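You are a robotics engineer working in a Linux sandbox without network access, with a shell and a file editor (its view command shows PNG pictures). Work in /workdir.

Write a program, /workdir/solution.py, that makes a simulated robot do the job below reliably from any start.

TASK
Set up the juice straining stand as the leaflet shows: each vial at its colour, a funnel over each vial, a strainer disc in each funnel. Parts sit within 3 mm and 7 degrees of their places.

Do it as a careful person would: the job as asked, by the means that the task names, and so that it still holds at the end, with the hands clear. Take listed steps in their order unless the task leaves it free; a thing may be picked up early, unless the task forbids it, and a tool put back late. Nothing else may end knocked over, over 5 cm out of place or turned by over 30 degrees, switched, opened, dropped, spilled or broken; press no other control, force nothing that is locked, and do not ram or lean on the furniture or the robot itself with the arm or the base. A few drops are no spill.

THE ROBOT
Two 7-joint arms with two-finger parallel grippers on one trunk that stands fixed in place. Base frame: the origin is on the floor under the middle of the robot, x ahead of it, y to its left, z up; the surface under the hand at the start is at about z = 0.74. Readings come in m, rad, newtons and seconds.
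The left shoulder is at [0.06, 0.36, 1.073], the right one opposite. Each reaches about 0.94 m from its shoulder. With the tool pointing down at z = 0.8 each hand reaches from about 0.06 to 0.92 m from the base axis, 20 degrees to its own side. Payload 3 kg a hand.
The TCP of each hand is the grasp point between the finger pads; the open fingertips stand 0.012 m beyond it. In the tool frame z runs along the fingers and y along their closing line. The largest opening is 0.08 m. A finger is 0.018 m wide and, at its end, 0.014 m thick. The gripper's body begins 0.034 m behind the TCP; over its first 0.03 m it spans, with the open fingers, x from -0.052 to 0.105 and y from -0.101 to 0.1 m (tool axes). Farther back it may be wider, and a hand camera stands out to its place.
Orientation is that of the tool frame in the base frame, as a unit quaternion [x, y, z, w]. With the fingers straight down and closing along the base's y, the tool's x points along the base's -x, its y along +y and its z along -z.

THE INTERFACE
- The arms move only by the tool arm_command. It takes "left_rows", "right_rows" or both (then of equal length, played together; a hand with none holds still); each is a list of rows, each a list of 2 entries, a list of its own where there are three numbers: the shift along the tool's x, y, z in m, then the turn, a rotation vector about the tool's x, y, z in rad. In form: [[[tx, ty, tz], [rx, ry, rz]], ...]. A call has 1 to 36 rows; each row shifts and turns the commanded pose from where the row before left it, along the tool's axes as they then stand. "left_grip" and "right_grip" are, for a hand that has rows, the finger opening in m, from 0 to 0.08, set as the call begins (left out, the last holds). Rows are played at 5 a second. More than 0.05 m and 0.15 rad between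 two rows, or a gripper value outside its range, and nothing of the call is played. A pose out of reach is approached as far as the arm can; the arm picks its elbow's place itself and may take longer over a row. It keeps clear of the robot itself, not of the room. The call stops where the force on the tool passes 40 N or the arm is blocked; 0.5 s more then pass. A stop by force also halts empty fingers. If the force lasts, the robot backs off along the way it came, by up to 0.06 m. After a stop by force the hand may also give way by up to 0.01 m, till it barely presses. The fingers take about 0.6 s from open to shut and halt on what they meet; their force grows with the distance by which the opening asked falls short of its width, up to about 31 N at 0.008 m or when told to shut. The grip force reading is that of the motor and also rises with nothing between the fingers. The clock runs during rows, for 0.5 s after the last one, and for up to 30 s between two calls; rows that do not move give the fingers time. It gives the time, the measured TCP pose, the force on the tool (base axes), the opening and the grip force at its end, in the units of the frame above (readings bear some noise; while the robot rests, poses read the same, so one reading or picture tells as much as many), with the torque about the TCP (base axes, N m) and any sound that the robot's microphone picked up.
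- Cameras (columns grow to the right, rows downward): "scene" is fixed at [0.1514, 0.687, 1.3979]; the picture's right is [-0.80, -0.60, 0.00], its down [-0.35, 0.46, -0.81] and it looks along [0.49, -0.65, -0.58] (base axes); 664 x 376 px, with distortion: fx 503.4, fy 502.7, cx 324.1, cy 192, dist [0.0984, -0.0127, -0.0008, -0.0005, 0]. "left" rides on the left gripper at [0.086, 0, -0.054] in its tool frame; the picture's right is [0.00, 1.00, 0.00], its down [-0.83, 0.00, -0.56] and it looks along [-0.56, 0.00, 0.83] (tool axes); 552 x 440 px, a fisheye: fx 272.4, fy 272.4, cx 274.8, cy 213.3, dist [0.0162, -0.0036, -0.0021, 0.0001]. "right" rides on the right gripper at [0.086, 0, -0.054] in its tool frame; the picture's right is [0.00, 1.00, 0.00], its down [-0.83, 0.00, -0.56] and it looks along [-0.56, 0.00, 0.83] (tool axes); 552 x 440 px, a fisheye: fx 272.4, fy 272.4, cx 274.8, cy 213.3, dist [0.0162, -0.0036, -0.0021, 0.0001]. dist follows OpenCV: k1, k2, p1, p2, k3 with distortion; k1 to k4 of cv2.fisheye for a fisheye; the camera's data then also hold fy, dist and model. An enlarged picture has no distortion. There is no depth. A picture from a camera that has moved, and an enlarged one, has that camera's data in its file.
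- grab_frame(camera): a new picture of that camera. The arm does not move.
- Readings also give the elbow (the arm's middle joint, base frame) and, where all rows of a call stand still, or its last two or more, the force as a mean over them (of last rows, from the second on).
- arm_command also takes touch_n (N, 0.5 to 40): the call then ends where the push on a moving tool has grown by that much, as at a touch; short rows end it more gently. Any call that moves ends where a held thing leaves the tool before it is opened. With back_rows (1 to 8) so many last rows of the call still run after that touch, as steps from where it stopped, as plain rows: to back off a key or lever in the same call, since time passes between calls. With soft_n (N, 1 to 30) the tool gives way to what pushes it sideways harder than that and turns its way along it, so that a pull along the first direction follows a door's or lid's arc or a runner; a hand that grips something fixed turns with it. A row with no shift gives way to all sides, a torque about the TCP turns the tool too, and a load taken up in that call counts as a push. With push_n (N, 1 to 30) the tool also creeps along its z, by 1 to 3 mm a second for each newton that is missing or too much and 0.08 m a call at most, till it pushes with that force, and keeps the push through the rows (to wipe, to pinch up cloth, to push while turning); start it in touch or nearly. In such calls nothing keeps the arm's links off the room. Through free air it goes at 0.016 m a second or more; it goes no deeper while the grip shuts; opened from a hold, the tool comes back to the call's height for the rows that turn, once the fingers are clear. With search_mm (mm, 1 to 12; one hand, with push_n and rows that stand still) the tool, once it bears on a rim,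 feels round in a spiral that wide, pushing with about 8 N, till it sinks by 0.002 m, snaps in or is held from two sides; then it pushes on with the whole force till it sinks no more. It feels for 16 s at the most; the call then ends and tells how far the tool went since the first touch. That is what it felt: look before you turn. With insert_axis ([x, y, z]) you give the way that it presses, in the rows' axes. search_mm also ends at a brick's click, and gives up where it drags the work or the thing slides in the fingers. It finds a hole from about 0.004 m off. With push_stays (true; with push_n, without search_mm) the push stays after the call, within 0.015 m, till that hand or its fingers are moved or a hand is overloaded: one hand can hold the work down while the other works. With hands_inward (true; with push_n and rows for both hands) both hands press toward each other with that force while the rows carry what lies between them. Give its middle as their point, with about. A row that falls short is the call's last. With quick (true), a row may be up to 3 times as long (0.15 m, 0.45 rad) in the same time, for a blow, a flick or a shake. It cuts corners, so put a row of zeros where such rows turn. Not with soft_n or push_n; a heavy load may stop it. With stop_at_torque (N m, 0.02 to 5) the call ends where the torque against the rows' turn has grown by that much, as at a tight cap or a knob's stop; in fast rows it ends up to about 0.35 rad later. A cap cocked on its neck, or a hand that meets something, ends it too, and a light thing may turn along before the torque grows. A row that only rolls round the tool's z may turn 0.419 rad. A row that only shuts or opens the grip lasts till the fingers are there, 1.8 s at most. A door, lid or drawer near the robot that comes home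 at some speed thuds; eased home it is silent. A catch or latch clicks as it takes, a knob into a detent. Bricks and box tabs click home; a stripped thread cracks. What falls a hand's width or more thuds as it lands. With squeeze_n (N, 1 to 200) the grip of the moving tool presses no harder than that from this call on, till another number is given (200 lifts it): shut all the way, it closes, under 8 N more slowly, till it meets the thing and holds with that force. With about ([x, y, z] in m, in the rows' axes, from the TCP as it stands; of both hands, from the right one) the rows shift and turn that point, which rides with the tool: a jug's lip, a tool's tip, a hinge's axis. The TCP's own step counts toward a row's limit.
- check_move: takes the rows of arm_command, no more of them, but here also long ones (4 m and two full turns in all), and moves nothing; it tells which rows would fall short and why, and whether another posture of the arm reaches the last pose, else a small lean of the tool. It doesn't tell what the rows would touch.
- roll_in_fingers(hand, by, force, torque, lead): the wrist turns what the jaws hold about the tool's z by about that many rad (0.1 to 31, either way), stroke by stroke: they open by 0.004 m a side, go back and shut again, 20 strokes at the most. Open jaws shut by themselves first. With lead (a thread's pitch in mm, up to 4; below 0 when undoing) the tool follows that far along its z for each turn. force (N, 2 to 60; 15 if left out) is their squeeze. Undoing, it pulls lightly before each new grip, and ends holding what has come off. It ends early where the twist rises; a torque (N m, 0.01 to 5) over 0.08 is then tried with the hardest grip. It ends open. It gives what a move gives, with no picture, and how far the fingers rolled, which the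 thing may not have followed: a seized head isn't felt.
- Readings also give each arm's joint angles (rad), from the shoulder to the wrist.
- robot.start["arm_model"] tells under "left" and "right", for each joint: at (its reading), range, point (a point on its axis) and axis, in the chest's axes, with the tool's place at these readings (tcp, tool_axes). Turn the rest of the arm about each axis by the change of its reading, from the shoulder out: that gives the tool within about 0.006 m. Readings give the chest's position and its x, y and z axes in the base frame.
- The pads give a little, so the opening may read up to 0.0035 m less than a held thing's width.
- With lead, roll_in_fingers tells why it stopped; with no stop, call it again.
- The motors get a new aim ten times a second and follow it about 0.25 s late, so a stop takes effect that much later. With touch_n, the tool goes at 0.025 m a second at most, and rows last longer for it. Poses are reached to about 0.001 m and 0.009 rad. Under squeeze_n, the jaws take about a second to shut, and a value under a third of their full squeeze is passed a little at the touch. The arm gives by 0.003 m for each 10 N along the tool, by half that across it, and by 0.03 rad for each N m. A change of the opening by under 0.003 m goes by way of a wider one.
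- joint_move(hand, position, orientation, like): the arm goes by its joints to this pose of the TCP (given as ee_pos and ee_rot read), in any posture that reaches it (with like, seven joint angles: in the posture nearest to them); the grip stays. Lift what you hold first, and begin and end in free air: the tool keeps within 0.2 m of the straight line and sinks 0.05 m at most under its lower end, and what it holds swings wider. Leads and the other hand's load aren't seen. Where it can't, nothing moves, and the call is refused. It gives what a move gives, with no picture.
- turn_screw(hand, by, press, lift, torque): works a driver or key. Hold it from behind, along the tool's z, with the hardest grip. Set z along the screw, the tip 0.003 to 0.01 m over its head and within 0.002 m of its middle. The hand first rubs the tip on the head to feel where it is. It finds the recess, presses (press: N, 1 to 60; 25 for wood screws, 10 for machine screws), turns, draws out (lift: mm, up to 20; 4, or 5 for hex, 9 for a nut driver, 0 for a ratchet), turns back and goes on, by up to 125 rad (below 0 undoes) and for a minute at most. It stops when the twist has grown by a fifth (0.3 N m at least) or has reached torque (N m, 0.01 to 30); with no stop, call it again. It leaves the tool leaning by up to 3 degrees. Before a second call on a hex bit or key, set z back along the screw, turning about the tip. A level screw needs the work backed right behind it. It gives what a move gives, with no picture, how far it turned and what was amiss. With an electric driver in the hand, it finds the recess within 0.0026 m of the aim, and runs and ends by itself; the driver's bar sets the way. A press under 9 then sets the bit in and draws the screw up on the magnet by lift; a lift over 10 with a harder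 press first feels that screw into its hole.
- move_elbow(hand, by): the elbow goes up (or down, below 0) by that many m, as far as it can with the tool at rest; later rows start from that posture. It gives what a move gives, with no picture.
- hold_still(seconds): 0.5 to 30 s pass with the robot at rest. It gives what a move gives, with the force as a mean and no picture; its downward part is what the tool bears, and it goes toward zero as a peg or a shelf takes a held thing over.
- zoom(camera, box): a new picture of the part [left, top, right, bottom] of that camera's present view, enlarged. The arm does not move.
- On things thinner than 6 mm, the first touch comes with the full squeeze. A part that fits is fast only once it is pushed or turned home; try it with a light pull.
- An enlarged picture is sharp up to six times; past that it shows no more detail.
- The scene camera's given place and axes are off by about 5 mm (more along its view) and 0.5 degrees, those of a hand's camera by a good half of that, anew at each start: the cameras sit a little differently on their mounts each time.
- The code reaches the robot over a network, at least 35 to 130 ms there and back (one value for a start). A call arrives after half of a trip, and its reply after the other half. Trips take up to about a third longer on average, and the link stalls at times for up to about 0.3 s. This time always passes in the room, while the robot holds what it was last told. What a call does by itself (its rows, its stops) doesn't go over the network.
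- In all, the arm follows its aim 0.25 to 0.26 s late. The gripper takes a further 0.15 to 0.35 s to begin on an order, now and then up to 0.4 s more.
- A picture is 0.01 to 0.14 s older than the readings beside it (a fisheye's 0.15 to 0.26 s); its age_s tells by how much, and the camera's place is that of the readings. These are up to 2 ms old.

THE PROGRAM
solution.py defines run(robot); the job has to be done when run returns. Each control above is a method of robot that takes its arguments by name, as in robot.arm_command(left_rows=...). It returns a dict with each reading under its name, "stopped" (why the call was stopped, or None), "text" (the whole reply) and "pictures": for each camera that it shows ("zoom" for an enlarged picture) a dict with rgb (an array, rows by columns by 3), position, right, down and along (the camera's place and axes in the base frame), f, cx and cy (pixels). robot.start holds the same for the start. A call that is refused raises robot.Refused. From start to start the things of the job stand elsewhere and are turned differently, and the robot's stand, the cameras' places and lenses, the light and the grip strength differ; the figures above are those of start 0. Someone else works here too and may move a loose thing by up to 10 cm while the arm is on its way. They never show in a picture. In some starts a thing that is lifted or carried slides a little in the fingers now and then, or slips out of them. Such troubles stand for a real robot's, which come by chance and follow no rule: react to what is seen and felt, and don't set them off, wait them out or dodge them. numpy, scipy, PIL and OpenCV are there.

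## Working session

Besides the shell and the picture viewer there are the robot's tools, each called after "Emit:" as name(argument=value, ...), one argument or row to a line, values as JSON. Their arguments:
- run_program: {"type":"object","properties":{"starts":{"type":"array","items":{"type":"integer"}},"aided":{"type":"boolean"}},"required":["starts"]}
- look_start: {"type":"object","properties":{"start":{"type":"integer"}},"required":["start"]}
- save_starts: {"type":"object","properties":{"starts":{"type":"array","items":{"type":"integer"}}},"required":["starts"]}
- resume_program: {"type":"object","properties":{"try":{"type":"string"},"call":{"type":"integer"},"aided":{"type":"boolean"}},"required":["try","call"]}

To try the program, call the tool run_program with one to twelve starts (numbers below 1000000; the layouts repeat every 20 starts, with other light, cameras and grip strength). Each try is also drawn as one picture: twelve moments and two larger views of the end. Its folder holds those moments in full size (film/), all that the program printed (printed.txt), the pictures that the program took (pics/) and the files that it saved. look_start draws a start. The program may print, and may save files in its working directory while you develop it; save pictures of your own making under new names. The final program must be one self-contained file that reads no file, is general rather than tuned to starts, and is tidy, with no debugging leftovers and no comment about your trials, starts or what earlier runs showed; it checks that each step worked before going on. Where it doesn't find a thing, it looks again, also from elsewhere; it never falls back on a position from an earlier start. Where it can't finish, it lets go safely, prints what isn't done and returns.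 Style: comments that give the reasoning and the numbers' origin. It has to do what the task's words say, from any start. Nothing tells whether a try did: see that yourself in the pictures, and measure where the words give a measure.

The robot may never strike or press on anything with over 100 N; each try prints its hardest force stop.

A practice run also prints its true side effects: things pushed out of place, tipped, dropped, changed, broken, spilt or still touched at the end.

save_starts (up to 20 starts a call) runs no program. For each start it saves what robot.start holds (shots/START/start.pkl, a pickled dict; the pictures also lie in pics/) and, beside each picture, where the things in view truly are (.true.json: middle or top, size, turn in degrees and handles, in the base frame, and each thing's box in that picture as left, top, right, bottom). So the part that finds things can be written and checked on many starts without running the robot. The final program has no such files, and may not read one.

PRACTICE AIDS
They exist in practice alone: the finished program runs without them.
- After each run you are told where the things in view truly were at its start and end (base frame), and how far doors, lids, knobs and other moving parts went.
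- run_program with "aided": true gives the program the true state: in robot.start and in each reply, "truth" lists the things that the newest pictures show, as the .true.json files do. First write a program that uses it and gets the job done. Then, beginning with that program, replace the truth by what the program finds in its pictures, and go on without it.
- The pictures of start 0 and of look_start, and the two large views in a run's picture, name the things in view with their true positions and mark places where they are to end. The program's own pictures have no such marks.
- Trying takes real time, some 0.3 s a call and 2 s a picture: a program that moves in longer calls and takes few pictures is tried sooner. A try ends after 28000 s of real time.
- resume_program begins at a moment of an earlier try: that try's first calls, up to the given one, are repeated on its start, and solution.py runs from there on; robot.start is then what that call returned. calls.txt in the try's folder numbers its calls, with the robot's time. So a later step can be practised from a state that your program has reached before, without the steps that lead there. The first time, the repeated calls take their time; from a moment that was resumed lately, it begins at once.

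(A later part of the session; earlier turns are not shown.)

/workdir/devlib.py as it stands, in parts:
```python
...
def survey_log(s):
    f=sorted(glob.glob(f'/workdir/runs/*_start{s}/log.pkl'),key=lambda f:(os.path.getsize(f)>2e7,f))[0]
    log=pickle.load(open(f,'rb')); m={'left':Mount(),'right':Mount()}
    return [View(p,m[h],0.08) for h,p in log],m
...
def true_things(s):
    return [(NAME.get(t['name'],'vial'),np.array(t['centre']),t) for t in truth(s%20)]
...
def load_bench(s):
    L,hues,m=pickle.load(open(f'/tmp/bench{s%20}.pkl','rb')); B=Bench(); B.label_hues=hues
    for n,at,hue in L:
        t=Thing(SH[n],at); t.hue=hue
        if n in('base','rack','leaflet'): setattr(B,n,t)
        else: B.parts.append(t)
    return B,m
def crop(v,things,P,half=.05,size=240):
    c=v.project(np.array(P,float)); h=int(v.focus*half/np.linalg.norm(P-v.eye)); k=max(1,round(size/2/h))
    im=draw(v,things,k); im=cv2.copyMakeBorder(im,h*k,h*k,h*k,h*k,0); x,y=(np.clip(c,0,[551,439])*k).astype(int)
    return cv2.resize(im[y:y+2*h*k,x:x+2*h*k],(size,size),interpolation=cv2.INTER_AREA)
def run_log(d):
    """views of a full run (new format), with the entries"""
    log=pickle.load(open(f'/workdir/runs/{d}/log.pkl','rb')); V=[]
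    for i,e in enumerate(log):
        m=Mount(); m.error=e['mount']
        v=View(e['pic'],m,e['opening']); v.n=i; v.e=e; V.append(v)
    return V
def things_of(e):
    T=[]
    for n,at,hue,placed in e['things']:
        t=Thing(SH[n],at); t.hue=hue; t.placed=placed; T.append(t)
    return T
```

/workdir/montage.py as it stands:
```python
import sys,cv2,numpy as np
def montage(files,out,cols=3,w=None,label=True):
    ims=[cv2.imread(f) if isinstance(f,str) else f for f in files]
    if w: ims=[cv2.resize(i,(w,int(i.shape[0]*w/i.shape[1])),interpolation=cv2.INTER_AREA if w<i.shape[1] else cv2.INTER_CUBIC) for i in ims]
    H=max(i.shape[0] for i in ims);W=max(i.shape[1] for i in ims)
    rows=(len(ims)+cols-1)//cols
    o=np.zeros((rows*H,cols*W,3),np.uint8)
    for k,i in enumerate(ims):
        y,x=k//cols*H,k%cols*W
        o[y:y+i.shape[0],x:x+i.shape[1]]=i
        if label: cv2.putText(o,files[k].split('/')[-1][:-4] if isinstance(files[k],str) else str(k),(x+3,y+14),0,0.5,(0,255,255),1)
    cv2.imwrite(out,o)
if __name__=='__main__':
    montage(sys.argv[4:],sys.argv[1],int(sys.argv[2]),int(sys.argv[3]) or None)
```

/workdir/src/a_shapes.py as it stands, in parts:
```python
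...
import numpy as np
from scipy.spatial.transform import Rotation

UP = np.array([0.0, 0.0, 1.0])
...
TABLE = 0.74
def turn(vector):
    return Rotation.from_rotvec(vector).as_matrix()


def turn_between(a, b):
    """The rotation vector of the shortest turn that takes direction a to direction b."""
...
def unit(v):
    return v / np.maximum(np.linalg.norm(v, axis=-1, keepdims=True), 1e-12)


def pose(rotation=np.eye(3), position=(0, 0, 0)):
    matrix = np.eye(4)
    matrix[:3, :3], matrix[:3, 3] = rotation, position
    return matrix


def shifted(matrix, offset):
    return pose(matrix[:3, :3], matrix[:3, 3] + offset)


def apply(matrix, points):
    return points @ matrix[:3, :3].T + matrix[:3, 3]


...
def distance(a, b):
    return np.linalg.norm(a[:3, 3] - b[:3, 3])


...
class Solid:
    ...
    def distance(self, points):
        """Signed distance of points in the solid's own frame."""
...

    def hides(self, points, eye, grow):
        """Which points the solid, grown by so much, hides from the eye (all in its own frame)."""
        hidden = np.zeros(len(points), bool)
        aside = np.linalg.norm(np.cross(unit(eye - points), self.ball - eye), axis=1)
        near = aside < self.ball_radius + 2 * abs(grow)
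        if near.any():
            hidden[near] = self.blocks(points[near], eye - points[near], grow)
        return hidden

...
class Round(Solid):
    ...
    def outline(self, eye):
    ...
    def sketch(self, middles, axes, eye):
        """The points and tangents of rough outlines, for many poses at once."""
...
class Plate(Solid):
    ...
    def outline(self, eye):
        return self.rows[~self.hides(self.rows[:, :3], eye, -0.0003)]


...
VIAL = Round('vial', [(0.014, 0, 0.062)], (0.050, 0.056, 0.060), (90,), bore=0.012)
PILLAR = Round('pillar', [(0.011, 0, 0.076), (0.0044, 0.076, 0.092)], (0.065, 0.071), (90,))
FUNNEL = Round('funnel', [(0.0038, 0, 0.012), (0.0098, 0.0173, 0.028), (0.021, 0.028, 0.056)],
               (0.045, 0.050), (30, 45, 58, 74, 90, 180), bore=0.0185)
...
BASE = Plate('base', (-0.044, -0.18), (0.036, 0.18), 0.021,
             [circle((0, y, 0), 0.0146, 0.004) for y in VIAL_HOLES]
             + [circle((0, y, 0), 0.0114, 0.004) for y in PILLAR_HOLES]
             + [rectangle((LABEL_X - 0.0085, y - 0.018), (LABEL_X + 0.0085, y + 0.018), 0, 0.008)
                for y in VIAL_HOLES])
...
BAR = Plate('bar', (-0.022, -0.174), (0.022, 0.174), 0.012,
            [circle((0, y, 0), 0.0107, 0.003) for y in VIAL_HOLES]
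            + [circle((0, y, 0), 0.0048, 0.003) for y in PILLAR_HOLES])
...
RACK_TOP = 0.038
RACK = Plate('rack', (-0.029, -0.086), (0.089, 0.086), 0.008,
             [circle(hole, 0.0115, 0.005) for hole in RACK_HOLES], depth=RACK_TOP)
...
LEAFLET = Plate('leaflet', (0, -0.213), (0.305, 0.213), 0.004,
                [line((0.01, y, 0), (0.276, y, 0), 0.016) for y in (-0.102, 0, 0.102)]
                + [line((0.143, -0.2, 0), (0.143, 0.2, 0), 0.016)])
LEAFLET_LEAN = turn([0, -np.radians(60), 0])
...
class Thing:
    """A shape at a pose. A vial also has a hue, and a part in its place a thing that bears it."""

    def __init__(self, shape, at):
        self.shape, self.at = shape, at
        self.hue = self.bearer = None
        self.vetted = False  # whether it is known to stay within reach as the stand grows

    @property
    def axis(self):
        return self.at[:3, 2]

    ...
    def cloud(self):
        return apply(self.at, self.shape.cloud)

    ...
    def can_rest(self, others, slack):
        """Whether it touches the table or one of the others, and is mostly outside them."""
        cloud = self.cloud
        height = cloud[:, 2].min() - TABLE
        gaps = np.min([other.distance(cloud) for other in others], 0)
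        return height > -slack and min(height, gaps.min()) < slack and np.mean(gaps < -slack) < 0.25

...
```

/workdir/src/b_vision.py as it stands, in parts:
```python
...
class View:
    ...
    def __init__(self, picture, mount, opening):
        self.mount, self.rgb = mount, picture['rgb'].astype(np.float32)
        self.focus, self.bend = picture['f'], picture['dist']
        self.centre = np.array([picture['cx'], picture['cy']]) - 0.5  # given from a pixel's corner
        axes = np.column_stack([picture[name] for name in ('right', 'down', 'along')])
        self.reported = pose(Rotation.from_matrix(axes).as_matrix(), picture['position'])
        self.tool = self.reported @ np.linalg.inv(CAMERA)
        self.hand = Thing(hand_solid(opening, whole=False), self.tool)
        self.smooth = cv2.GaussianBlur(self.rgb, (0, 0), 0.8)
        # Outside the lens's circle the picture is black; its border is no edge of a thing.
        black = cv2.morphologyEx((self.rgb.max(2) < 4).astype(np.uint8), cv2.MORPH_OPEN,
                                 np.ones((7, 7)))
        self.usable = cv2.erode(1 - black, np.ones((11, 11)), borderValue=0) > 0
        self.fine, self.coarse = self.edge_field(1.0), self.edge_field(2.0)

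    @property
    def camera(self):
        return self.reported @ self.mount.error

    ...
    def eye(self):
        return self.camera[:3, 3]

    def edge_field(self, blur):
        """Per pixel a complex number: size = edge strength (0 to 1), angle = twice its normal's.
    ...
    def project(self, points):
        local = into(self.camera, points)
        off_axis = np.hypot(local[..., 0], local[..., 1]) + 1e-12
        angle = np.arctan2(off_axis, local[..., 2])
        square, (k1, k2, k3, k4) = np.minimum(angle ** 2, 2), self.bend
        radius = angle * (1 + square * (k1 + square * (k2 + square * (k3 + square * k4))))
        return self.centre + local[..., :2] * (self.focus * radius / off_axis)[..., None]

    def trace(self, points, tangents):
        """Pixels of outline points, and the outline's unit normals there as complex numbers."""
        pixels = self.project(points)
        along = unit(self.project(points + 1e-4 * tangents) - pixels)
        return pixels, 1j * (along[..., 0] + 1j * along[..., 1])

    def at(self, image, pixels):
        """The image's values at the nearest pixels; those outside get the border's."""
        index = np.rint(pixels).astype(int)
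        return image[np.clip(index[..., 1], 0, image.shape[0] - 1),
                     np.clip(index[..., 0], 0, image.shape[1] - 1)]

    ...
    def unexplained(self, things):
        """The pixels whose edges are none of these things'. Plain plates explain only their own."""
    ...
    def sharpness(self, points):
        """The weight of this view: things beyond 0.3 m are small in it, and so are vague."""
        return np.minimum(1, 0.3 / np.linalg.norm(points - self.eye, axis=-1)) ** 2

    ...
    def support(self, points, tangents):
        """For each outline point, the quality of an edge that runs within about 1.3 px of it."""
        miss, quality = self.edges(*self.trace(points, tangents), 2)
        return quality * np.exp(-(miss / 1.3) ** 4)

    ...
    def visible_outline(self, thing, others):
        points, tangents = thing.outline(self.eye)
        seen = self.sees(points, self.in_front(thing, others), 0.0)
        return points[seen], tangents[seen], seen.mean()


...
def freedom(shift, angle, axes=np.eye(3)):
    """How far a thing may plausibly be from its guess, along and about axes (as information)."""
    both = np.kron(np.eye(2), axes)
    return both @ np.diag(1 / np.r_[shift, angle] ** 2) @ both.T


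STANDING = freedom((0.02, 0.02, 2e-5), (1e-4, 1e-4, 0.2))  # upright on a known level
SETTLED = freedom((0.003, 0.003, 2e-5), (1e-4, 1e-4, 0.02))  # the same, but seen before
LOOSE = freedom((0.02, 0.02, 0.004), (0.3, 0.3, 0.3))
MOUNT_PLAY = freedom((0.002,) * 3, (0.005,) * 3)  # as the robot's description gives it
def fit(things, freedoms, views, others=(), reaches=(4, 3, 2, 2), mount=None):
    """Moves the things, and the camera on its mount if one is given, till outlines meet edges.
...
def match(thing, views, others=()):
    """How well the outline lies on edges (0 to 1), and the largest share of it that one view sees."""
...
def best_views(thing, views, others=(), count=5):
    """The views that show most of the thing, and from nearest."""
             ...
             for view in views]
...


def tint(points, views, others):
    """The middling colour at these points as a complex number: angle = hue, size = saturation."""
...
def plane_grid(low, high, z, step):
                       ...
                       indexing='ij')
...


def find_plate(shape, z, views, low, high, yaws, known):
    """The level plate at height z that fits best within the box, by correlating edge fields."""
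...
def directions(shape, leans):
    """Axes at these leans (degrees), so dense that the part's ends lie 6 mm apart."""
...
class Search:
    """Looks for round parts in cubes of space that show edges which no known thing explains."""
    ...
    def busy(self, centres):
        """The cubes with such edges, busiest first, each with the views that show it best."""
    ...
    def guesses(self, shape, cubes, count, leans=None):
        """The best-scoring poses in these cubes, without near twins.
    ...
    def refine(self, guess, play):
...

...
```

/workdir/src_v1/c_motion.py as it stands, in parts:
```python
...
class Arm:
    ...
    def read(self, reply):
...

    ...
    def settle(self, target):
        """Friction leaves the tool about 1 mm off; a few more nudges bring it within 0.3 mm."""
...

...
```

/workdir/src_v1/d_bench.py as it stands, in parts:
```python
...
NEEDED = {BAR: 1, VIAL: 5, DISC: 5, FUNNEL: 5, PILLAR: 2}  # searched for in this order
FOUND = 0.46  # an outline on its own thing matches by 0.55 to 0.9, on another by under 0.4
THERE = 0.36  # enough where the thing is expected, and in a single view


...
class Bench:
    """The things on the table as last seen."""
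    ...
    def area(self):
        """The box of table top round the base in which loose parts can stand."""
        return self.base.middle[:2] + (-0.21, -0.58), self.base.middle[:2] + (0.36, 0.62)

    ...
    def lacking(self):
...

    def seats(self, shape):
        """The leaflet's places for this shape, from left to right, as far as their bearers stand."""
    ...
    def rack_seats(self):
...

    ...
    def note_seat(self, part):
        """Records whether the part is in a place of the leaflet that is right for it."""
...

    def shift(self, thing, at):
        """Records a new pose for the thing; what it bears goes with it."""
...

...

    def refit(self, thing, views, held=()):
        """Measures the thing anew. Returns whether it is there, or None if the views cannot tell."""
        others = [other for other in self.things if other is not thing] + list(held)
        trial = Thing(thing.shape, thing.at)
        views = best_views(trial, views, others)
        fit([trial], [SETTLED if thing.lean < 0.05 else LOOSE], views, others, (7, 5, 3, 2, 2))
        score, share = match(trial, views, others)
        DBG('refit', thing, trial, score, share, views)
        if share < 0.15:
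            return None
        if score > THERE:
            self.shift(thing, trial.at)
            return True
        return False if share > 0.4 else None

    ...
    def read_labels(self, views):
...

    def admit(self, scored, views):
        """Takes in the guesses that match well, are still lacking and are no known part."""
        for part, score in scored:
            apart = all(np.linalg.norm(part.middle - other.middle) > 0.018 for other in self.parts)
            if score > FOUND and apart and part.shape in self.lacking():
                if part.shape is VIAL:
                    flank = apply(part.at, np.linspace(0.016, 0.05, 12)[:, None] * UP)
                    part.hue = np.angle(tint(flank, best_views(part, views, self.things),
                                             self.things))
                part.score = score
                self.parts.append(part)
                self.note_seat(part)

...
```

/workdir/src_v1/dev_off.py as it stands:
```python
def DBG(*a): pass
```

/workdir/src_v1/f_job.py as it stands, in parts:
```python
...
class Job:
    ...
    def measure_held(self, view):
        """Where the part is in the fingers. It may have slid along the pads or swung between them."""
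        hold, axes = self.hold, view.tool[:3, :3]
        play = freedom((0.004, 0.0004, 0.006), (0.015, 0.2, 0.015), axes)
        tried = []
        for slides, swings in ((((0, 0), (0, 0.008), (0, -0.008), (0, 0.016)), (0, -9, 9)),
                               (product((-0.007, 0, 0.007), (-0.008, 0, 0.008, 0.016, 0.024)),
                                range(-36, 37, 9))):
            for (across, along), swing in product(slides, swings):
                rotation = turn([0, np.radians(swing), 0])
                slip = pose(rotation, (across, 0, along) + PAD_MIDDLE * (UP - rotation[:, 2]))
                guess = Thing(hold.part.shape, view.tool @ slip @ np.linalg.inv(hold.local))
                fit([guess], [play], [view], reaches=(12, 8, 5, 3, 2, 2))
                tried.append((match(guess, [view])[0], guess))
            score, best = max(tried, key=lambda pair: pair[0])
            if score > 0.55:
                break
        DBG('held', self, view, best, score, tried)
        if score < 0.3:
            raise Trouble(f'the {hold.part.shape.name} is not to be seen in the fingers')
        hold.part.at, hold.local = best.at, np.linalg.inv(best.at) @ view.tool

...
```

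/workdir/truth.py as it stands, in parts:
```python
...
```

```bash
cd /workdir; cat > t14.py <<'EOF'
from devlib import *
V=run_log('011_start25'); views=V[35:42]; P=np.array([.7005,.295,.751]); A=unit(np.array([.2,-.98,0]))
T=things_of(views[-1].e); S=Search(views,T)
C=plane_grid(P[:2]-.052,P[:2]+.06,TABLE+.015,.03).reshape(-1,3)
g=S.guesses(PILLAR,S.busy(C),12,(90,))
def d(t): 
    o=t.middle-P; return np.array([o@A,o@np.cross(UP,A),o[2]])*1e3, np.degrees(np.arccos(t.axis@A)).round()
for t in g:
    a=d(t); s=S.refine(t,LOOSE); print(a,'->',d(t),round(s,2),[v.n for v in best_views(t,views,T)])
R=turn(turn_between(UP,A))
for da,dc in product((0,4,8),(0,2,4,6,-2,-4,-6)):
    t=Thing(PILLAR,pose(R,P-R@PILLAR.middle+1e-3*(da*A+dc*np.cross(UP,A)))); s=S.refine(t,LOOSE); print(da,dc,d(t),round(s,2))
EOF
export OMP_NUM_THREADS=1 OPENBLAS_NUM_THREADS=1; python t14.py
```

```text
(array([ 0.56 , -7.259, -0.276]), np.float64(4.0)) -> (array([  0.062, -10.038,   0.681]), np.float64(2.0)) 0.43 [37, 36, 40, 39, 38]
(array([-17.586,  -8.658,  -0.276]), np.float64(177.0)) -> (array([-16.137, -10.809,   1.728]), np.float64(176.0)) 0.39 [37, 36, 40, 38, 39]
(array([-1.39 , -4.309, -0.276]), np.float64(176.0)) -> (array([-0.479, -4.806, -1.509]), np.float64(171.0)) 0.0 [37, 36, 40, 39, 38]
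(array([-18.536,  -0.81 ,  -0.276]), np.float64(177.0)) -> (array([-16.127,  -0.35 ,   0.227]), np.float64(180.0)) 0.47 [37, 36, 40, 39, 38]
(array([ 8.408, -6.309, -0.276]), np.float64(169.0)) -> (array([ 4.261, -3.473, -4.957]), np.float64(164.0)) 0.0 [37, 36, 40, 39, 38]
(array([16.757, -2.909, -0.276]), np.float64(11.0)) -> (array([16.811, -2.815, -0.814]), np.float64(9.0)) 0.23 [37, 36, 40, 39, 35]
(array([ 15.257, -10.258,  -0.276]), np.float64(3.0)) -> (array([16.336, -6.93 , -8.351]), np.float64(2.0)) 0.0 [37, 36, 40, 39, 41]
(array([-24.935,  -7.159,  -0.276]), np.float64(176.0)) -> (array([-26.999, -10.901,   1.128]), np.float64(178.0)) 0.34 [37, 36, 40, 38, 39]
(array([ -3.889, -16.557,  -0.276]), np.float64(161.0)) -> (array([ -4.818, -16.088,   2.885]), np.float64(162.0)) 0.2 [37, 36, 40, 39, 38]
(array([ 2.559,  2.539, -0.276]), np.float64(19.0)) -> (array([0.267, 1.82 , 0.033]), np.float64(16.0)) 0.0 [37, 36, 40, 39, 38]
(array([39.002, 43.581, -0.276]), np.float64(176.0)) -> (array([39.479, 47.868, -1.862]), np.float64(176.0)) 0.21 [36, 37, 40, 39, 35]
(array([19.406, 47.58 , -0.276]), np.float64(4.0)) -> (array([21.01 , 50.484, -1.97 ]), np.float64(9.0)) 0.17 [36, 37, 40, 39, 41]
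0 0 (array([-0.178, -0.321,  0.032]), np.float64(1.0)) 0.52
0 2 (array([-0.182, -0.323,  0.044]), np.float64(1.0)) 0.52
0 4 (array([ 1.517,  3.304, -6.402]), np.float64(10.0)) 0.0
0 6 (array([ -3.229,   8.421, -14.219]), np.float64(4.0)) 0.0
0 -2 (array([-0.195, -0.323,  0.005]), np.float64(1.0)) 0.52
0 -4 (array([ 0.444,  0.75 , -4.445]), np.float64(5.0)) 0.0
0 -6 (array([-0.358, -9.515,  0.407]), np.float64(5.0)) 0.42
4 0 (array([-0.188, -0.308,  0.016]), np.float64(1.0)) 0.52
4 2 (array([-0.173, -0.316, -0.002]), np.float64(1.0)) 0.52
4 4 (array([ 2.325,  3.196, -6.272]), np.float64(12.0)) 0.0
4 6 (array([-1.597,  5.831, -3.461]), np.float64(4.0)) 0.0
4 -2 (array([-0.188, -0.313,  0.001]), np.float64(1.0)) 0.52
4 -4 (array([ 0.562,  0.811, -4.192]), np.float64(5.0)) 0.0
4 -6 (array([-0.082, -9.513,  0.339]), np.float64(4.0)) 0.43
8 0 (array([11.556, -0.13 , -0.567]), np.float64(1.0)) 0.35
8 2 (array([11.433, -0.096, -0.61 ]), np.float64(1.0)) 0.35
8 4 (array([10.956,  4.393, -8.371]), np.float64(12.0)) 0.0
8 6 (array([ 12.301,   8.005, -11.081]), np.float64(10.0)) 0.0
8 -2 (array([-0.169, -0.232, -0.248]), np.float64(0.0)) 0.54
8 -4 (array([-0.126, -0.447, -0.133]), np.float64(0.0)) 0.54
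8 -6 (array([ 9.596, -8.888, -0.173]), np.float64(10.0)) 0.0
```

```bash
cd /workdir; cat > t14.py <<'EOF'
from devlib import *
V=run_log('011_start25'); P=np.array([.7005,.295,.751]); A=unit(np.array([.2,-.98,0]))
def thin(v,blur,spread):
    image = cv2.GaussianBlur(np.log(v.rgb + 12), (0, 0), blur)
    dy, dx = np.gradient(image, axis=(0, 1))
    field = ((dx + 1j * dy) ** 2).sum(2); size=np.abs(field).astype(np.float32)
    n=np.sqrt(field/(size+1e-12)); y,x=np.indices(size.shape)
    ridge=np.all([size>=cv2.remap(size,(x+s*n.real).astype('f'),(y+s*n.imag).astype('f'),cv2.INTER_LINEAR) for s in (-1,1)],0)
    f=v.fine*ridge*v.usable
    g=cv2.GaussianBlur(np.dstack([f.real,f.imag]),(0,0),spread)*spread*2.5
    g=g[...,0]+1j*g[...,1]
    return (g/np.maximum(1,np.abs(g))).astype(np.complex64)
def d(t): 
    o=t.middle-P; return (np.array([o@A,o@np.cross(UP,A)])*1e3).round().astype(int).tolist()+[int(np.degrees(np.arccos(t.axis@A)))]
for v in V[35:50]: v.c0=v.coarse
for spread,mix in ((1.2,0),(1.6,0),(2,0),(1.5,.3)):
    for v in V[35:50]: v.coarse=thin(v,1,spread)*(1-mix)+mix*v.c0
    for views in (V[35:38],V[35:42],V[35:50],V[40:46]):
        T=things_of(views[-1].e); S=Search(views,T)
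        C=plane_grid(P[:2]-.052,P[:2]+.06,TABLE+.015,.03).reshape(-1,3)
        g=S.guesses(PILLAR,S.busy(C),6,(90,))
        print(spread,mix,[d(t) for t in g])
EOF
export OMP_NUM_THREADS=1 OPENBLAS_NUM_THREADS=1; python t14.py
```

```text
1.2 0 [[0, 1, 4], [-19, -1, 176], [1, -7, 10], [0, 1, 175], [5, 51, 175], [-18, -9, 176]]
1.2 0 [[0, 1, 4], [-19, -1, 176], [1, -7, 10], [5, 51, 175], [-18, -9, 176], [-3, -1, 168]]
1.2 0 [[0, 1, 4], [-19, -1, 176], [-29, -1, 176], [-18, -9, 176], [5, 51, 175], [0, -10, 10]]
1.2 0 [[0, 1, 3], [-18, 2, 176], [27, 46, 175], [10, 1, 3], [-1, 8, 10], [-29, -1, 176]]
1.6 0 [[0, 1, 4], [-19, -1, 176], [0, 1, 175], [1, -7, 10], [5, 51, 175], [-18, -9, 176]]
1.6 0 [[0, 1, 4], [-19, -1, 176], [1, -7, 10], [-18, -9, 176], [5, 51, 175], [-1, -2, 168]]
1.6 0 [[0, 1, 4], [-19, -1, 176], [-18, -9, 176], [-29, -1, 176], [0, -10, 10], [5, 51, 175]]
1.6 0 [[0, 1, 3], [-16, 1, 176], [10, 1, 3], [27, 46, 175], [-23, 0, 176], [19, 48, 11]]
2 0 [[0, 1, 4], [-19, -1, 176], [0, 1, 175], [1, -7, 10], [-18, -9, 176], [0, 52, 175]]
2 0 [[0, 1, 4], [-19, -1, 176], [1, -7, 10], [-18, -9, 176], [5, 51, 175], [-1, -2, 168]]
2 0 [[0, 1, 3], [-19, -1, 176], [-18, -9, 176], [0, -10, 10], [5, 51, 175], [19, 48, 11]]
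2 0 [[0, 1, 3], [-16, 1, 176], [10, 1, 3], [27, 46, 175], [19, 48, 11], [-23, 0, 176]]
1.5 0.3 [[0, 1, 4], [-19, -1, 176], [1, -7, 10], [0, 1, 175], [-18, -9, 176], [-2, -7, 168]]
1.5 0.3 [[0, 1, 4], [-19, -1, 176], [1, -7, 10], [-18, -9, 176], [-2, -7, 168], [5, 51, 175]]
1.5 0.3 [[0, 1, 4], [-19, -1, 176], [-18, -9, 176], [0, -10, 10], [-29, -1, 176], [5, 51, 175]]
1.5 0.3 [[0, 1, 4], [-18, 2, 176], [-17, -6, 176], [-2, -9, 11], [10, 1, 3], [-29, -1, 176]]
```

```bash
cd /workdir; ls src; grep -n "^def \|^class \|    def " src/b_vision.py
```

```text
a_shapes.py
b_vision.py
c_motion.py
d_bench.py
dev_off.py
dev_on.py
dev_survey.py
e_plan.py
explib.py
f_job.py
10:class Mount:
13:    def __init__(self):
18:class View:
21:    def __init__(self, picture, mount, opening):
37:    def camera(self):
41:    def eye(self):
44:    def edge_field(self, blur):
57:    def project(self, points):
65:    def trace(self, points, tangents):
71:    def at(self, image, pixels):
77:    def sees(self, points, others=(), grow=0.001):
83:    def free_mask(self, things):
94:    def unexplained(self, things):
106:    def sharpness(self, points):
110:    def edges(self, pixels, normals, reach):
129:    def support(self, points, tangents):
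134:    def in_front(self, thing, others):
136:        def ball(one):
145:    def visible_outline(self, thing, others):
154:def freedom(shift, angle, axes=np.eye(3)):
166:def fit(things, freedoms, views, others=(), reaches=(4, 3, 2, 2), mount=None):
208:def match(thing, views, others=()):
222:def best_views(thing, views, others=(), count=5):
229:def tint(points, views, others):
243:def plane_grid(low, high, z, step):
249:def find_plate(shape, z, views, low, high, yaws, known):
280:def find_leaflet(views, low, high, known):
297:def best_fitted(guesses, play, views, known):
311:def directions(shape, leans):
321:class Search:
326:    def __init__(self, views, known):
330:    def busy(self, centres):
350:    def scores(self, shape, middles, axes, cells, views):
370:    def guesses(self, shape, cubes, count, leans=None):
401:    def rate(self, thing, views):
414:    def refine(self, guess, play):
421:    def polish(self, thing, score):
435:    def best(self, guesses, play, count):
```

```bash
cd /workdir; python - <<'EOF'
p='src/b_vision.py'; s=open(p).read()
a=s.index('class Mount:'); b=s.index('class View:')
s=s[:a]+'''class Mount:
    """How a hand camera truly sits, as a small shift and turn of the pose that is reported."""

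    def __init__(self):
        self.error = np.eye(4)


'''+s[b:]
s=s.replace("        self.fine, self.coarse = self.edge_field(1.0), self.edge_field(2.0)\n","        self.fine, self.coarse = self.edge_fields()\n")
a=s.index('    def edge_field(self'); b=s.index('    def project(self')
s=s[:a]+'''    def edge_fields(self):
        """Per pixel a complex number: size = edge strength (0 to 1), angle = twice its normal's.

        Logarithms make it independent of the light. The strength is taken against the
        picture's median, which is its grain, or against 1 % contrast a pixel if that is more.
        In the second field each edge is thinned to its crest and spread again by 2 px, so a
        rough guess finds it and a broad highlight counts no more than a faint outline.
        """
        dy, dx = np.gradient(cv2.GaussianBlur(np.log(self.rgb + 12), (0, 0), 1), axis=(0, 1))
        field = ((dx + 1j * dy) ** 2).sum(2).astype(np.complex64)
        size = np.abs(field)
        field /= size + max(9 * np.median(size[self.usable]), 3 * 0.01 ** 2)
        rows, columns = np.indices(size.shape, np.float32)
        normal, crest = np.exp(0.5j * np.angle(field)), self.usable.copy()
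        for side in (normal, -normal):
            crest &= size >= cv2.remap(size, columns + side.real, rows + side.imag, cv2.INTER_LINEAR)
        spread = gaussian_filter(field * crest, 2) * 2 * np.sqrt(2 * np.pi, dtype=np.float32)
        return field, spread / np.maximum(np.abs(spread), 1)

'''+s[b:]
s=s.replace("LOOSE = freedom(","RESTING = freedom((0.01, 0.01, 2e-5), (0.02, 0.02, 0.2))  # lying as it was seen to lie\nLOOSE = freedom(")

# fit: one thing at a time is all that is used
a=s.index('def fit(things'); b=s.index('def match(')
s=s[:a]+'''def fit(thing, play, views, others=(), reaches=(7, 5, 3, 2, 2), mount=None):
    """Moves the thing, and the camera on its mount if one is given, till its outline meets edges.

    Gauss-Newton on the distances in pixels, once for each reach of the search for edges.
    """
    prior, moved = block_diag(play, MOUNT_PLAY), np.zeros(12)
    for reach in reaches:
        slopes, misses, weights = [np.zeros((0, 12))], [np.zeros(0)], [np.zeros(0)]
        for view in views:
            points, tangents, _ = view.visible_outline(thing, others)
            if len(points) < 4:
                continue
            pixels, normals = view.trace(points, tangents)
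            miss, quality = view.edges(pixels, normals, reach)
            moves = (view.project(points[:, None] + 1e-5 * np.eye(3)) - pixels[:, None]) / 1e-5
            gain = moves[..., 0] * normals.real[:, None] + moves[..., 1] * normals.imag[:, None]
            axes = view.camera[:3, :3] * (view.mount is mount)
            slopes.append(np.c_[gain, np.cross(points - thing.middle, gain),
                                -gain @ axes, -np.cross(points - view.eye, gain) @ axes])
            misses.append(miss)
            weights.append(quality ** 2)
        slope, miss, weight = np.vstack(slopes), np.concatenate(misses), np.concatenate(weights)
        step = np.zeros(12)
        for spread in (reach / 2, reach / 3, reach / 4, reach / 4):  # wrong edges fade out
            weighted = slope.T * (weight / (1 + ((miss - slope @ step) / spread) ** 2))
            step = np.linalg.solve(weighted @ slope + prior, weighted @ miss - prior @ moved)
        moved += step
        thing.put(turn(step[3:6]) @ thing.at[:3, :3], thing.middle + step[:3])
        if mount:
            mount.error = mount.error @ pose(turn(step[9:]), step[6:9])


'''+s[b:]

a=s.index('def find_plate(')
s=s[:a]+'''def directions(shape, leans):
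    """Axes at these leans (degrees), so dense that the part's ends lie 6 mm apart."""
    axes = []
    for lean in np.radians(leans):
        count = max(1, round(np.pi * shape.height * np.sin(lean) / 0.006))
        headings = turn(np.arange(count)[:, None] * 2 * np.pi / count * UP)
        axes.append(headings @ turn([0, lean, 0]) @ UP)
    return np.vstack(axes)


class Search:
    """Guesses where things are from the edges that no known thing explains, and tests the guesses."""

    CUBE = 0.03  # within a cube this size an outline looks the same and only shifts in the picture

    def __init__(self, views, known):
        self.views, self.known = views, known
        self.masks = {view: view.unexplained(known) for view in views}

    def plates(self, shape, z, low, high, yaws):
        """Guesses for a level plate at height z within the box, by correlating edge fields."""
        step, half = 0.0025, 76  # the template spans +-0.19 m, the base's half diagonal
        grid = plane_grid(np.array(low) - half * step, np.array(high) + half * step, z, step)
        field, cover = 0, 0.3  # starting above 0 plays down what is seen only from far off
        for view, mask in self.masks.items():
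            pixels = view.project(grid)
            weight, edge = view.at(mask, pixels) * view.sharpness(grid), view.at(view.coarse, pixels)
            # A gradient in the picture becomes one in the plane by the chain rule.
            normal = np.sqrt(edge)
            along_x, along_y = (slope[..., 0] * normal.real + slope[..., 1] * normal.imag
                                for slope in np.gradient(pixels, axis=(0, 1)))
            field = field + weight * np.abs(edge) * np.exp(2j * np.arctan2(along_y, along_x))
            cover = cover + weight
        field = gaussian_filter(field / cover, 0.8)
        field, peaks = np.dstack([field.real, field.imag]).astype(np.float32), []
        for yaw in np.radians(yaws):
            rotation = turn(yaw * UP)
            cells = np.rint(shape.face[:, :3] @ rotation.T / step).astype(int) + half
            angle = 2 * (np.arctan2(shape.face[:, 4], shape.face[:, 3]) + yaw + np.pi / 2)
            template = np.zeros((2 * half + 1, 2 * half + 1, 2), np.float32)
            template[cells[:, 0], cells[:, 1]] = np.c_[np.cos(angle), np.sin(angle)]
            _, score, _, (j, i) = cv2.minMaxLoc(cv2.matchTemplate(field, template, cv2.TM_CCORR))
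            peaks.append((score, pose(rotation, grid[i + half, j + half])))
        return [Thing(shape, at) for _, at in sorted(peaks, key=lambda peak: -peak[0])[:4]]

    def leaflets(self, low, high):
        """Tries the leaflet's outline all over the box, turned by up to 28 degrees from the robot."""
        places = plane_grid(low, high, TABLE + 0.003, 0.01).reshape(-1, 3)
        views = best_views(Thing(LEAFLET, pose(LEAFLET_LEAN, places.mean(0))), self.views, self.known)
        fields = [view.coarse * self.masks[view] for view in views]
        rows, peaks = LEAFLET.face[::3], []
        for yaw in np.radians(np.arange(-28, 29, 4)):
            rotation = turn(yaw * UP) @ LEAFLET_LEAN
            points, score = places[:, None] + rows[:, :3] @ rotation.T, 0
            for view, field in zip(views, fields):
                pixels, normals = view.trace(points, rows[:, 3:] @ rotation.T)
                score = score + (view.at(field, pixels) * np.conj(normals) ** 2).real.sum(1)
            peaks += [(score[i], pose(rotation, places[i])) for i in np.argsort(-score)[:3]]
        return [Thing(LEAFLET, at) for _, at in sorted(peaks, key=lambda peak: -peak[0])[:6]]

    def busy(self, centres):
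        """Those of the cubes that show edges, busiest first, each with its four best views."""
        probes = self.CUBE * np.random.default_rng(0).uniform(-0.8, 0.8, (200, 3)) * (1, 1, 0.5)
        seen, busy, weights = [], [], []
        for view, mask in self.masks.items():
            pixels = view.project(centres[:, None] + probes)
            free = view.at(mask, pixels)
            edges = view.at(view.coarse, pixels) * free
            seen.append(free.mean(1))
            # Edges that all run one way, like the table's, cancel in the second term.
            busy.append(np.abs(edges).mean(1) - 0.7 * np.abs(edges.mean(1)))
            weights.append(view.sharpness(centres))
        ranked = []
        for centre, share, edgy, weight in zip(centres, *map(np.transpose, (seen, busy, weights))):
            best = [i for i in np.argsort(-weight * share)[:4] if share[i] > 0.2]
            interest = edgy[best].sum() / (share[best].sum() + 0.5)
            if interest > 0.06:  # bare table stays under this
                ranked.append((interest, centre, [self.views[i] for i in best]))
        return [entry[1:] for entry in sorted(ranked, key=lambda entry: -entry[0])]

    def scores(self, shape, middles, axes, cells, views):
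        """How well the outline lies on edges, for each pose (rows) moved to each cell (columns)."""
        total, cover = 0, 30.0  # so that a few outline points cannot score well alone
        for view in views:
            mask, weight = self.masks[view], view.sharpness(middles[0])
            pixels, normals = view.trace(*shape.sketch(middles, axes, view.eye))
            pixels = np.clip(np.rint(pixels), 0, np.array(mask.shape[::-1]) - 1).astype(int)
            shifts = view.project(middles[0] + cells) - view.project(middles[0])
            # The edges are spread by 2 px, so shifts that close together share a look-up.
            stride = np.array([1, mask.shape[1]])
            shifts, cell = np.unique(2 * np.rint(shifts / 2).astype(int) @ stride,
                                     return_inverse=True)
            spots = (pixels @ stride)[:, None] + shifts[:, None]
            free = mask.take(spots, mode='clip')
            edges = view.coarse.take(spots, mode='clip') * free
            along = edges @ np.conj(normals[..., None]).astype(np.complex64) ** 2
            total += weight * along[:, cell, 0].real
            cover += weight * free.sum(2)[:, cell]
        return total / cover

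    def rounds(self, shape, cubes, count, leans=None):
        """So many guesses for a round part in these cubes, without near twins.

        With leans the part rests on the table; without, it may lie any way and at any height.
        """
        steps = np.arange(-self.CUBE / 2, self.CUBE / 2, 0.0025)
        cells = np.array(list(product(steps, steps, [0] if leans else steps[1::2])))
        axes = directions(shape, leans or np.linspace(0, 180, round(shape.height / 0.0038) + 1))
        upward = np.c_[np.hypot(axes[:, 0], axes[:, 1]), np.zeros(len(axes)), axes[:, 2]]
        heights = TABLE - ((shape.cloud - shape.middle) @ upward.T).min(0)
        peaks = []
        for (centre, views), first in product(cubes, range(0, len(axes), 100)):
            some = axes[first:first + 100]
            middles = np.tile(centre, (len(some), 1))
            if leans:
                middles[:, 2] = heights[first:first + 100]
            scores = self.scores(shape, middles, some, cells, views)
            peaks += zip(scores.max(1), middles + cells[scores.argmax(1)], some)
        kept = []
        for score, middle, axis in sorted(peaks, key=lambda peak: -peak[0])[:100 * count]:
            if score < 0.1 or len(kept) == count:
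                break
            near = [(np.linalg.norm(middle - other.middle), axis @ other.axis) for other in kept]
            if (not any(apart < 0.007 and cosine > 0.92 for apart, cosine in near)
                    and sum(apart < 0.03 for apart, _ in near) < 8):  # one spot must not take all
                guess = Thing(shape).put(turn(turn_between(UP, axis)), middle)
                if guess.can_rest(self.known, 0.008):
                    kept.append(guess)
        return kept

    def rate(self, thing, views):
        """Like match, but on unexplained edges alone, and less if under 60 % of it is in sight."""
        total = count = whole = 1e-9
        for view in views:
            points, tangents, share = view.visible_outline(thing, self.known)
            if len(points) >= 4:
                free = view.at(self.masks[view], view.project(points))
                weight = view.sharpness(thing.middle)
                total += weight * view.support(points, tangents) @ free
                count += weight * free.sum()
                whole += weight * len(points) / share
        return total / max(count, 0.6 * whole, 1) * thing.can_rest(self.known, 0.004)

    def refine(self, guess, play):
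        views = best_views(guess, self.views, self.known)
        fit(guess, play, views[:3], self.known, (6, 5, 4, 3))
        if self.rate(guess, views) > 0.25:
            fit(guess, play, views, self.known, (3, 2, 2))
        return self.rate(guess, views)

    def polish(self, thing, score):
        """Fits it again from guesses strewn some 4 mm round it, and keeps the best with its match.

        One fit alone may lock on to a highlight or a shadow that runs beside the true edge.
        """
        chance = np.random.default_rng(0)
        arms = np.linalg.norm(np.cross((thing.shape.cloud - thing.shape.middle)[:, None], np.eye(3)),
                              axis=2).max(0)
        for _ in range(12):
            guess = Thing(thing.shape).put(thing.at[:3, :3] @ turn(chance.normal(0, 0.005 / arms)),
                                           thing.middle + chance.normal(0, 0.004, 3))
            if (better := self.refine(guess, LOOSE)) > score:
                score, thing.at = better, guess.at
        return score

    def best(self, guesses, play, count=1):
        """Up to so many of the guesses, refined and from different spots, with their matches."""
        kept = []
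        for guess, score in sorted(((guess, self.refine(guess, play)) for guess in guesses),
                                   key=lambda pair: -pair[1]):
            if len(kept) < count and score > 0.2 and all(
                    np.linalg.norm(guess.middle - other.middle) > 0.025 for other, _ in kept):
                kept.append((guess, self.polish(guess, score) if play is LOOSE else score))
        return sorted(kept, key=lambda pair: -pair[1])
'''
open(p,'w').write(s)

p='src/a_shapes.py'; s=open(p).read()
s=s.replace("from scipy.spatial.transform","from scipy.linalg import block_diag\nfrom scipy.ndimage import gaussian_filter\nfrom scipy.spatial.transform")
s=s.replace('''    def __init__(self, shape, at):
        self.shape, self.at = shape, at
        self.hue = self.bearer = None
        self.vetted = False  # whether it is known to stay within reach as the stand grows
''','''    def __init__(self, shape, at=None):
        self.shape, self.at = shape, at
        self.hue = self.bearer = None
        self.vetted = False  # whether it is known to stay within reach as the stand grows

    def put(self, rotation, middle):
        self.at = pose(rotation, middle - rotation @ self.shape.middle)
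        return self
''')
s=s.replace("        gaps = np.min([other.distance(cloud) for other in others], 0)\n","        gaps = np.min([np.ones(len(cloud))] + [other.distance(cloud) for other in others], 0)\n")
s=s.replace('''    def hides(self, points, eye, grow):
        return self.shape''','''    def settle(self):
        """A part found within 4 mm of the table rests on it, upright if within 5 degrees of that."""
        if self.cloud[:, 2].min() < TABLE + 0.004:
            if self.lean < np.radians(2 if self.shape is BAR else 5):
                self.put(turn(turn_between(self.axis, UP)) @ self.at[:3, :3], self.middle)
            self.at = shifted(self.at, (TABLE - self.cloud[:, 2].min()) * UP)

    def hides(self, points, eye, grow):
        return self.shape''')
open(p,'w').write(s)

p='src/d_bench.py'; s=open(p).read()
s=s.replace('''FOUND = 0.46  # an outline on its own thing matches by 0.55 to 0.9, on another by under 0.4
THERE = 0.36  # enough where the thing is expected, and in a single view
''','''# An outline on its own thing matches by 0.5 to 0.9, on another thing mostly by under 0.4.
SURE = 0.58  # enough without a closer look
FOUND = 0.46
THERE = 0.36  # enough where the thing is expected, and in a single view
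''')
s=s.replace("self.base.middle[:2] + (-0.21, -0.58), self.base.middle[:2] + (0.36, 0.62)","self.base.middle[:2] + (-0.2, -0.58), self.base.middle[:2] + (0.38, 0.6)")
s=s.replace('''    def refit(self, thing, views, held=()):''','''    def refit(self, thing, views, held=(), least=THERE):''')
s=s.replace('''        fit([trial], [SETTLED if thing.lean < 0.05 else LOOSE], views, others, (7, 5, 3, 2, 2))
        score, share = match(trial, views, others)
        DBG('refit', thing, trial, score, share, views)
''','''        fit(trial, SETTLED if thing.lean < 0.05 else RESTING, views, others)
        score, share = match(trial, views, others)
''').replace("        if score > THERE:\n            self.shift","        if score > least:\n            self.shift")
a=s.index('    def admit(self')
s=s[:a]+'''    def admit(self, part, views):
        """Takes in a part that has been found, if one is lacking and it is no known part."""
        if part.shape in self.lacking() and all(
                np.linalg.norm(part.middle - other.middle) > 0.018 for other in self.parts):
            if part.shape is VIAL:
                flank = apply(part.at, np.linspace(0.016, 0.05, 12)[:, None] * UP)
                part.hue = np.angle(tint(flank, best_views(part, views, self.things), self.things))
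            self.parts.append(part)
            self.note_seat(part)

    def find_fixtures(self, views):
        """Searches for the base, the rack and the leaflet, unless they are where they were."""
        low, high = self.area
        if self.refit(self.base, views) is False:
            search = Search(views, [])
            guesses = search.plates(BASE, TABLE + BASE.thickness, low, high, np.arange(-44, 45, 2))
            for base, score in search.best(guesses, STANDING):
                if score > FOUND:
                    self.shift(self.base, base.at)
        if not self.rack or self.refit(self.rack, views) is False:
            search = Search(views, [self.base])
            guesses = search.plates(RACK, TABLE + RACK_TOP, low, high, np.arange(-40, 41, 4))
            self.rack = next((rack for rack, score in search.best(guesses, STANDING)
                              if score > THERE), self.rack)  # funnels hide some of its holes
        if not self.leaflet or self.refit(self.leaflet, views) is False:
            search, middle = Search(views, [self.base]), self.base.middle[:2]
            guesses = search.leaflets(middle + (0.05, -0.3), middle + (0.36, 0.3))
            self.leaflet = next((leaflet for leaflet, score in search.best(guesses, STANDING)
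                                 if score > FOUND), self.leaflet)

    def find_upright(self, views):
        """Takes in the lacking parts that plainly stand in a seat or on the table."""
        for shape in self.lacking():
            for seat in self.free(self.seats(shape) + (self.rack_seats() if shape is FUNNEL else [])):
                part = Thing(shape, seat.at)
                if self.refit(part, views, least=FOUND):
                    self.admit(part, views)
            if shape in self.lacking():
                search = Search(views, self.things)
                guesses = self.guesses(search, shape, 8 * NEEDED[shape], (0,))
                for part, score in search.best(guesses, STANDING, NEEDED[shape]):
                    if score > SURE:
                        self.admit(part, views)

    def guesses(self, search, shape, count, leans=None):
        """Guesses for a part on the table at these leans or, with none, on or against a thing."""
        low, high = self.area
        if shape is BAR:
            return [guess for rise in ([0] if leans else np.arange(0.012, 0.11, 0.012))
                    for guess in search.plates(BAR, TABLE + BAR.thickness + rise, low, high,
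                                               np.arange(-90, 90, 2))]
        layers = TABLE + Search.CUBE * np.arange(0.5, 1 if leans else 6)
        centres = np.vstack([plane_grid(low, high, z, Search.CUBE).reshape(-1, 3) for z in layers])
        if leans:
            return search.rounds(shape, search.busy(centres)[:250], count, leans)
        gaps = np.min([thing.distance(centres) for thing in self.things if thing.shape is not LEAFLET], 0)
        return search.rounds(shape, search.busy(centres[gaps < 0.04])[:100], count)
'''
open(p,'w').write(s)
p='src/f_job.py'; s=open(p).read()
s=s.replace("fit([guess], [play], [view], reaches","fit(guess, play, [view], reaches")
open(p,'w').write(s)
EOF
./build.sh src/dev_off.py
cat > t6.py <<'EOF'
from devlib import *
for s in map(int,sys.argv[1:]):
    V,m=survey_log(s); t0=time.time(); B=Bench()
    S=Search(V[:2],[]); r=S.best(S.plates(BASE,.761,(.25,-.4),(.95,.4),np.arange(-44,45,2)),STANDING)
    if not r or r[0][1]<.42:
        S=Search(V[:4],[]); r=S.best(S.plates(BASE,.761,(.25,-.4),(.95,.4),np.arange(-44,45,2)),STANDING); print('more views')
    B.base,sc=r[0]
    for h in('left','right'): fit(B.base,STANDING,[v for v in V if v.mount is m[h]],(),(8,6,4,3,2,2),m[h])
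    B.read_labels(V); B.find_fixtures(V); t1=time.time()
    SC={}; best=Search.best
    def wrap(self,*a,**k):
        r=best(self,*a,**k)
        for t,x in r: SC[t]=x
        return r
    Search.best=wrap
    B.find_upright(V); T=true_things(s); t2=time.time()
    o=f'base {sc:.2f} rack {B.rack and match(B.rack,V)[0]:.2f} leaf {B.leaflet and match(B.leaflet,V)[0]:.2f} min {min(SC.get(p,1) for p in B.parts):.2f} rej {sorted([(round(float(x),2),t.shape.name) for t,x in SC.items() if t not in B.parts])[::-1][:3]}'
    for shape in B.lacking():
        S=Search(V,B.things)
        for t,x in S.best(B.guesses(S,shape,30,(0,)+(shape.leans if shape is not BAR else ())),LOOSE,4):
            o+=f' | {shape.name} {t.middle} {np.degrees(t.lean):.0f} {x:.2f}'
            if x>FOUND: t.settle(); B.admit(t,V)
    Search.best=best
    for p in B.parts:
        mid=p.middle-(0,0,.006) if p.shape is BAR else p.middle
        d,nm,t=min(((np.linalg.norm(c-mid),nm,t) for nm,c,t in T),key=lambda x:x[0])
        if p.lean>.1 or d>.002 and d<.02: o+=f' ;{p.shape.name} d {d*1e3:.1f} true {t["tilt"] if d<.02 else "?"}'
    miss=[nm for nm,c,t in T if min(np.linalg.norm(c-p.middle) for p in B.parts)>.008]
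    print(s,'lack',[x.name for x in B.lacking()],miss,f't {t1-t0:.0f}+{t2-t1:.0f}+{time.time()-t2:.0f}',o,flush=True)
    pickle.dump(([(t.shape.name,t.at,t.hue) for t in B.things],B.label_hues,m),open(f'/tmp/bench{s%20}.pkl','wb'))
EOF
export OMP_NUM_THREADS=1 OPENBLAS_NUM_THREADS=1; (timeout 560 python t6.py 20 21 22 23 24 25 26 > /tmp/a.txt 2>&1 &  timeout 560 python t6.py 27 28 29 30 31 32 33 > /tmp/b.txt 2>&1; wait); cat /tmp/a.txt /tmp/b.txt
```

```text
20 lack [] [] t 11+42+26 base 0.68 rack 0.63 leaf 0.64 min 0.63 rej [(0.29, 'funnel'), (0.27, 'funnel'), (0.23, 'funnel')] | funnel [ 0.713 -0.161  0.762] 48 0.77 | funnel [ 0.72  -0.129  0.771] 22 0.24 | funnel [ 0.96  -0.136  0.759] 45 0.23 ;funnel d 0.5 true 48
21 lack [] [] t 10+27+0 base 0.46 rack 0.57 leaf 0.58 min 0.59 rej [(0.29, 'funnel'), (0.28, 'funnel')] ;vial d 2.6 true 0
Traceback (most recent call last):
  File "/workdir/t6.py", line 17, in <module>
    o=f'base {sc:.2f} rack {B.rack and match(B.rack,V)[0]:.2f} leaf {B.leaflet and match(B.leaflet,V)[0]:.2f} min {min(SC.get(p,1) for p in B.parts):.2f} rej {sorted([(round(float(x),2),t.shape.name) for t,x in SC.items() if t not in B.parts])[::-1][:3]}'
                                                                    ^^^^^^^^^^^^^^^^^^^^^^^^^^^^^^^^^^^^^^^^^
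TypeError: unsupported format string passed to NoneType.__format__
27 lack [] [] t 12+45+0 base 0.68 rack 0.43 leaf 0.65 min 0.66 rej [(0.27, 'funnel'), (0.21, 'funnel')]
28 lack [] [] t 11+34+0 base 0.75 rack 0.62 leaf 0.71 min 0.68 rej [(0.27, 'funnel'), (0.26, 'funnel')]
Traceback (most recent call last):
  File "/workdir/t6.py", line 17, in <module>
    o=f'base {sc:.2f} rack {B.rack and match(B.rack,V)[0]:.2f} leaf {B.leaflet and match(B.leaflet,V)[0]:.2f} min {min(SC.get(p,1) for p in B.parts):.2f} rej {sorted([(round(float(x),2),t.shape.name) for t,x in SC.items() if t not in B.parts])[::-1][:3]}'
                                                                    ^^^^^^^^^^^^^^^^^^^^^^^^^^^^^^^^^^^^^^^^^
TypeError: unsupported format string passed to NoneType.__format__
```

```bash
cd /workdir; cat > t14.py <<'EOF'
from devlib import *
ims=[]
for s in (22,29,27):
    V,m=survey_log(s); B,m2=load_bench(s)
    for h in m: m[h].error=m2[h].error
    S=Search(V,[B.base]); g=S.plates(RACK,TABLE+RACK_TOP,*B.area,np.arange(-40,41,4))
    print(s,'true',B.base.middle+(0,-.32,0))
    for t in g:
        a=t.middle.copy(); sc=S.refine(t,STANDING); print('  ',a,t.middle,round(sc,2),round(match(t,best_views(t,V))[0],2),t.can_rest([B.base],.004))
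    t=Thing(RACK,pose(position=np.r_[B.base.middle[:2]+(0,-.32),TABLE+RACK_TOP])); print(S.refine(t,STANDING),t.middle)
    ims+=[crop(v,[t],t.middle+(.03,0,0),.12,400) for v in best_views(t,V)[:4]]
montage(ims,'view/a.png',4)
EOF
export OMP_NUM_THREADS=1 OPENBLAS_NUM_THREADS=1; python t14.py
```

```text
22 true [ 0.559 -0.221  0.761]
   [ 0.559 -0.221  0.778] [ 0.56  -0.221  0.778] 0.61 0.61 True
   [ 0.561 -0.218  0.778] [ 0.56  -0.221  0.778] 0.61 0.61 True
   [ 0.559 -0.223  0.778] [ 0.56  -0.221  0.778] 0.61 0.61 True
   [ 0.561 -0.216  0.778] [ 0.56  -0.22   0.778] 0.61 0.61 True
0.6090270440006419 [ 0.56  -0.221  0.778]
29 true [ 0.608 -0.269  0.761]
   [ 0.608 -0.269  0.778] [ 0.61  -0.269  0.778] 0.53 0.52 True
   [ 0.611 -0.267  0.778] [ 0.61  -0.269  0.778] 0.52 0.52 True
   [ 0.608 -0.272  0.778] [ 0.61  -0.269  0.778] 0.53 0.52 True
   [ 0.613 -0.264  0.778] [ 0.611 -0.265  0.778] 0.35 0.35 True
0.5256609663848448 [ 0.61  -0.269  0.778]
27 true [ 0.608 -0.22   0.761]
   [ 0.611 -0.22   0.778] [ 0.61  -0.219  0.778] 0.44 0.44 True
   [ 0.611 -0.215  0.778] [ 0.61  -0.218  0.778] 0.42 0.42 True
   [ 0.611 -0.222  0.778] [ 0.609 -0.22   0.778] 0.44 0.44 True
   [ 0.613 -0.212  0.778] [ 0.612 -0.214  0.778] 0.38 0.37 True
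0.4464599271870829 [ 0.61  -0.219  0.778]
```

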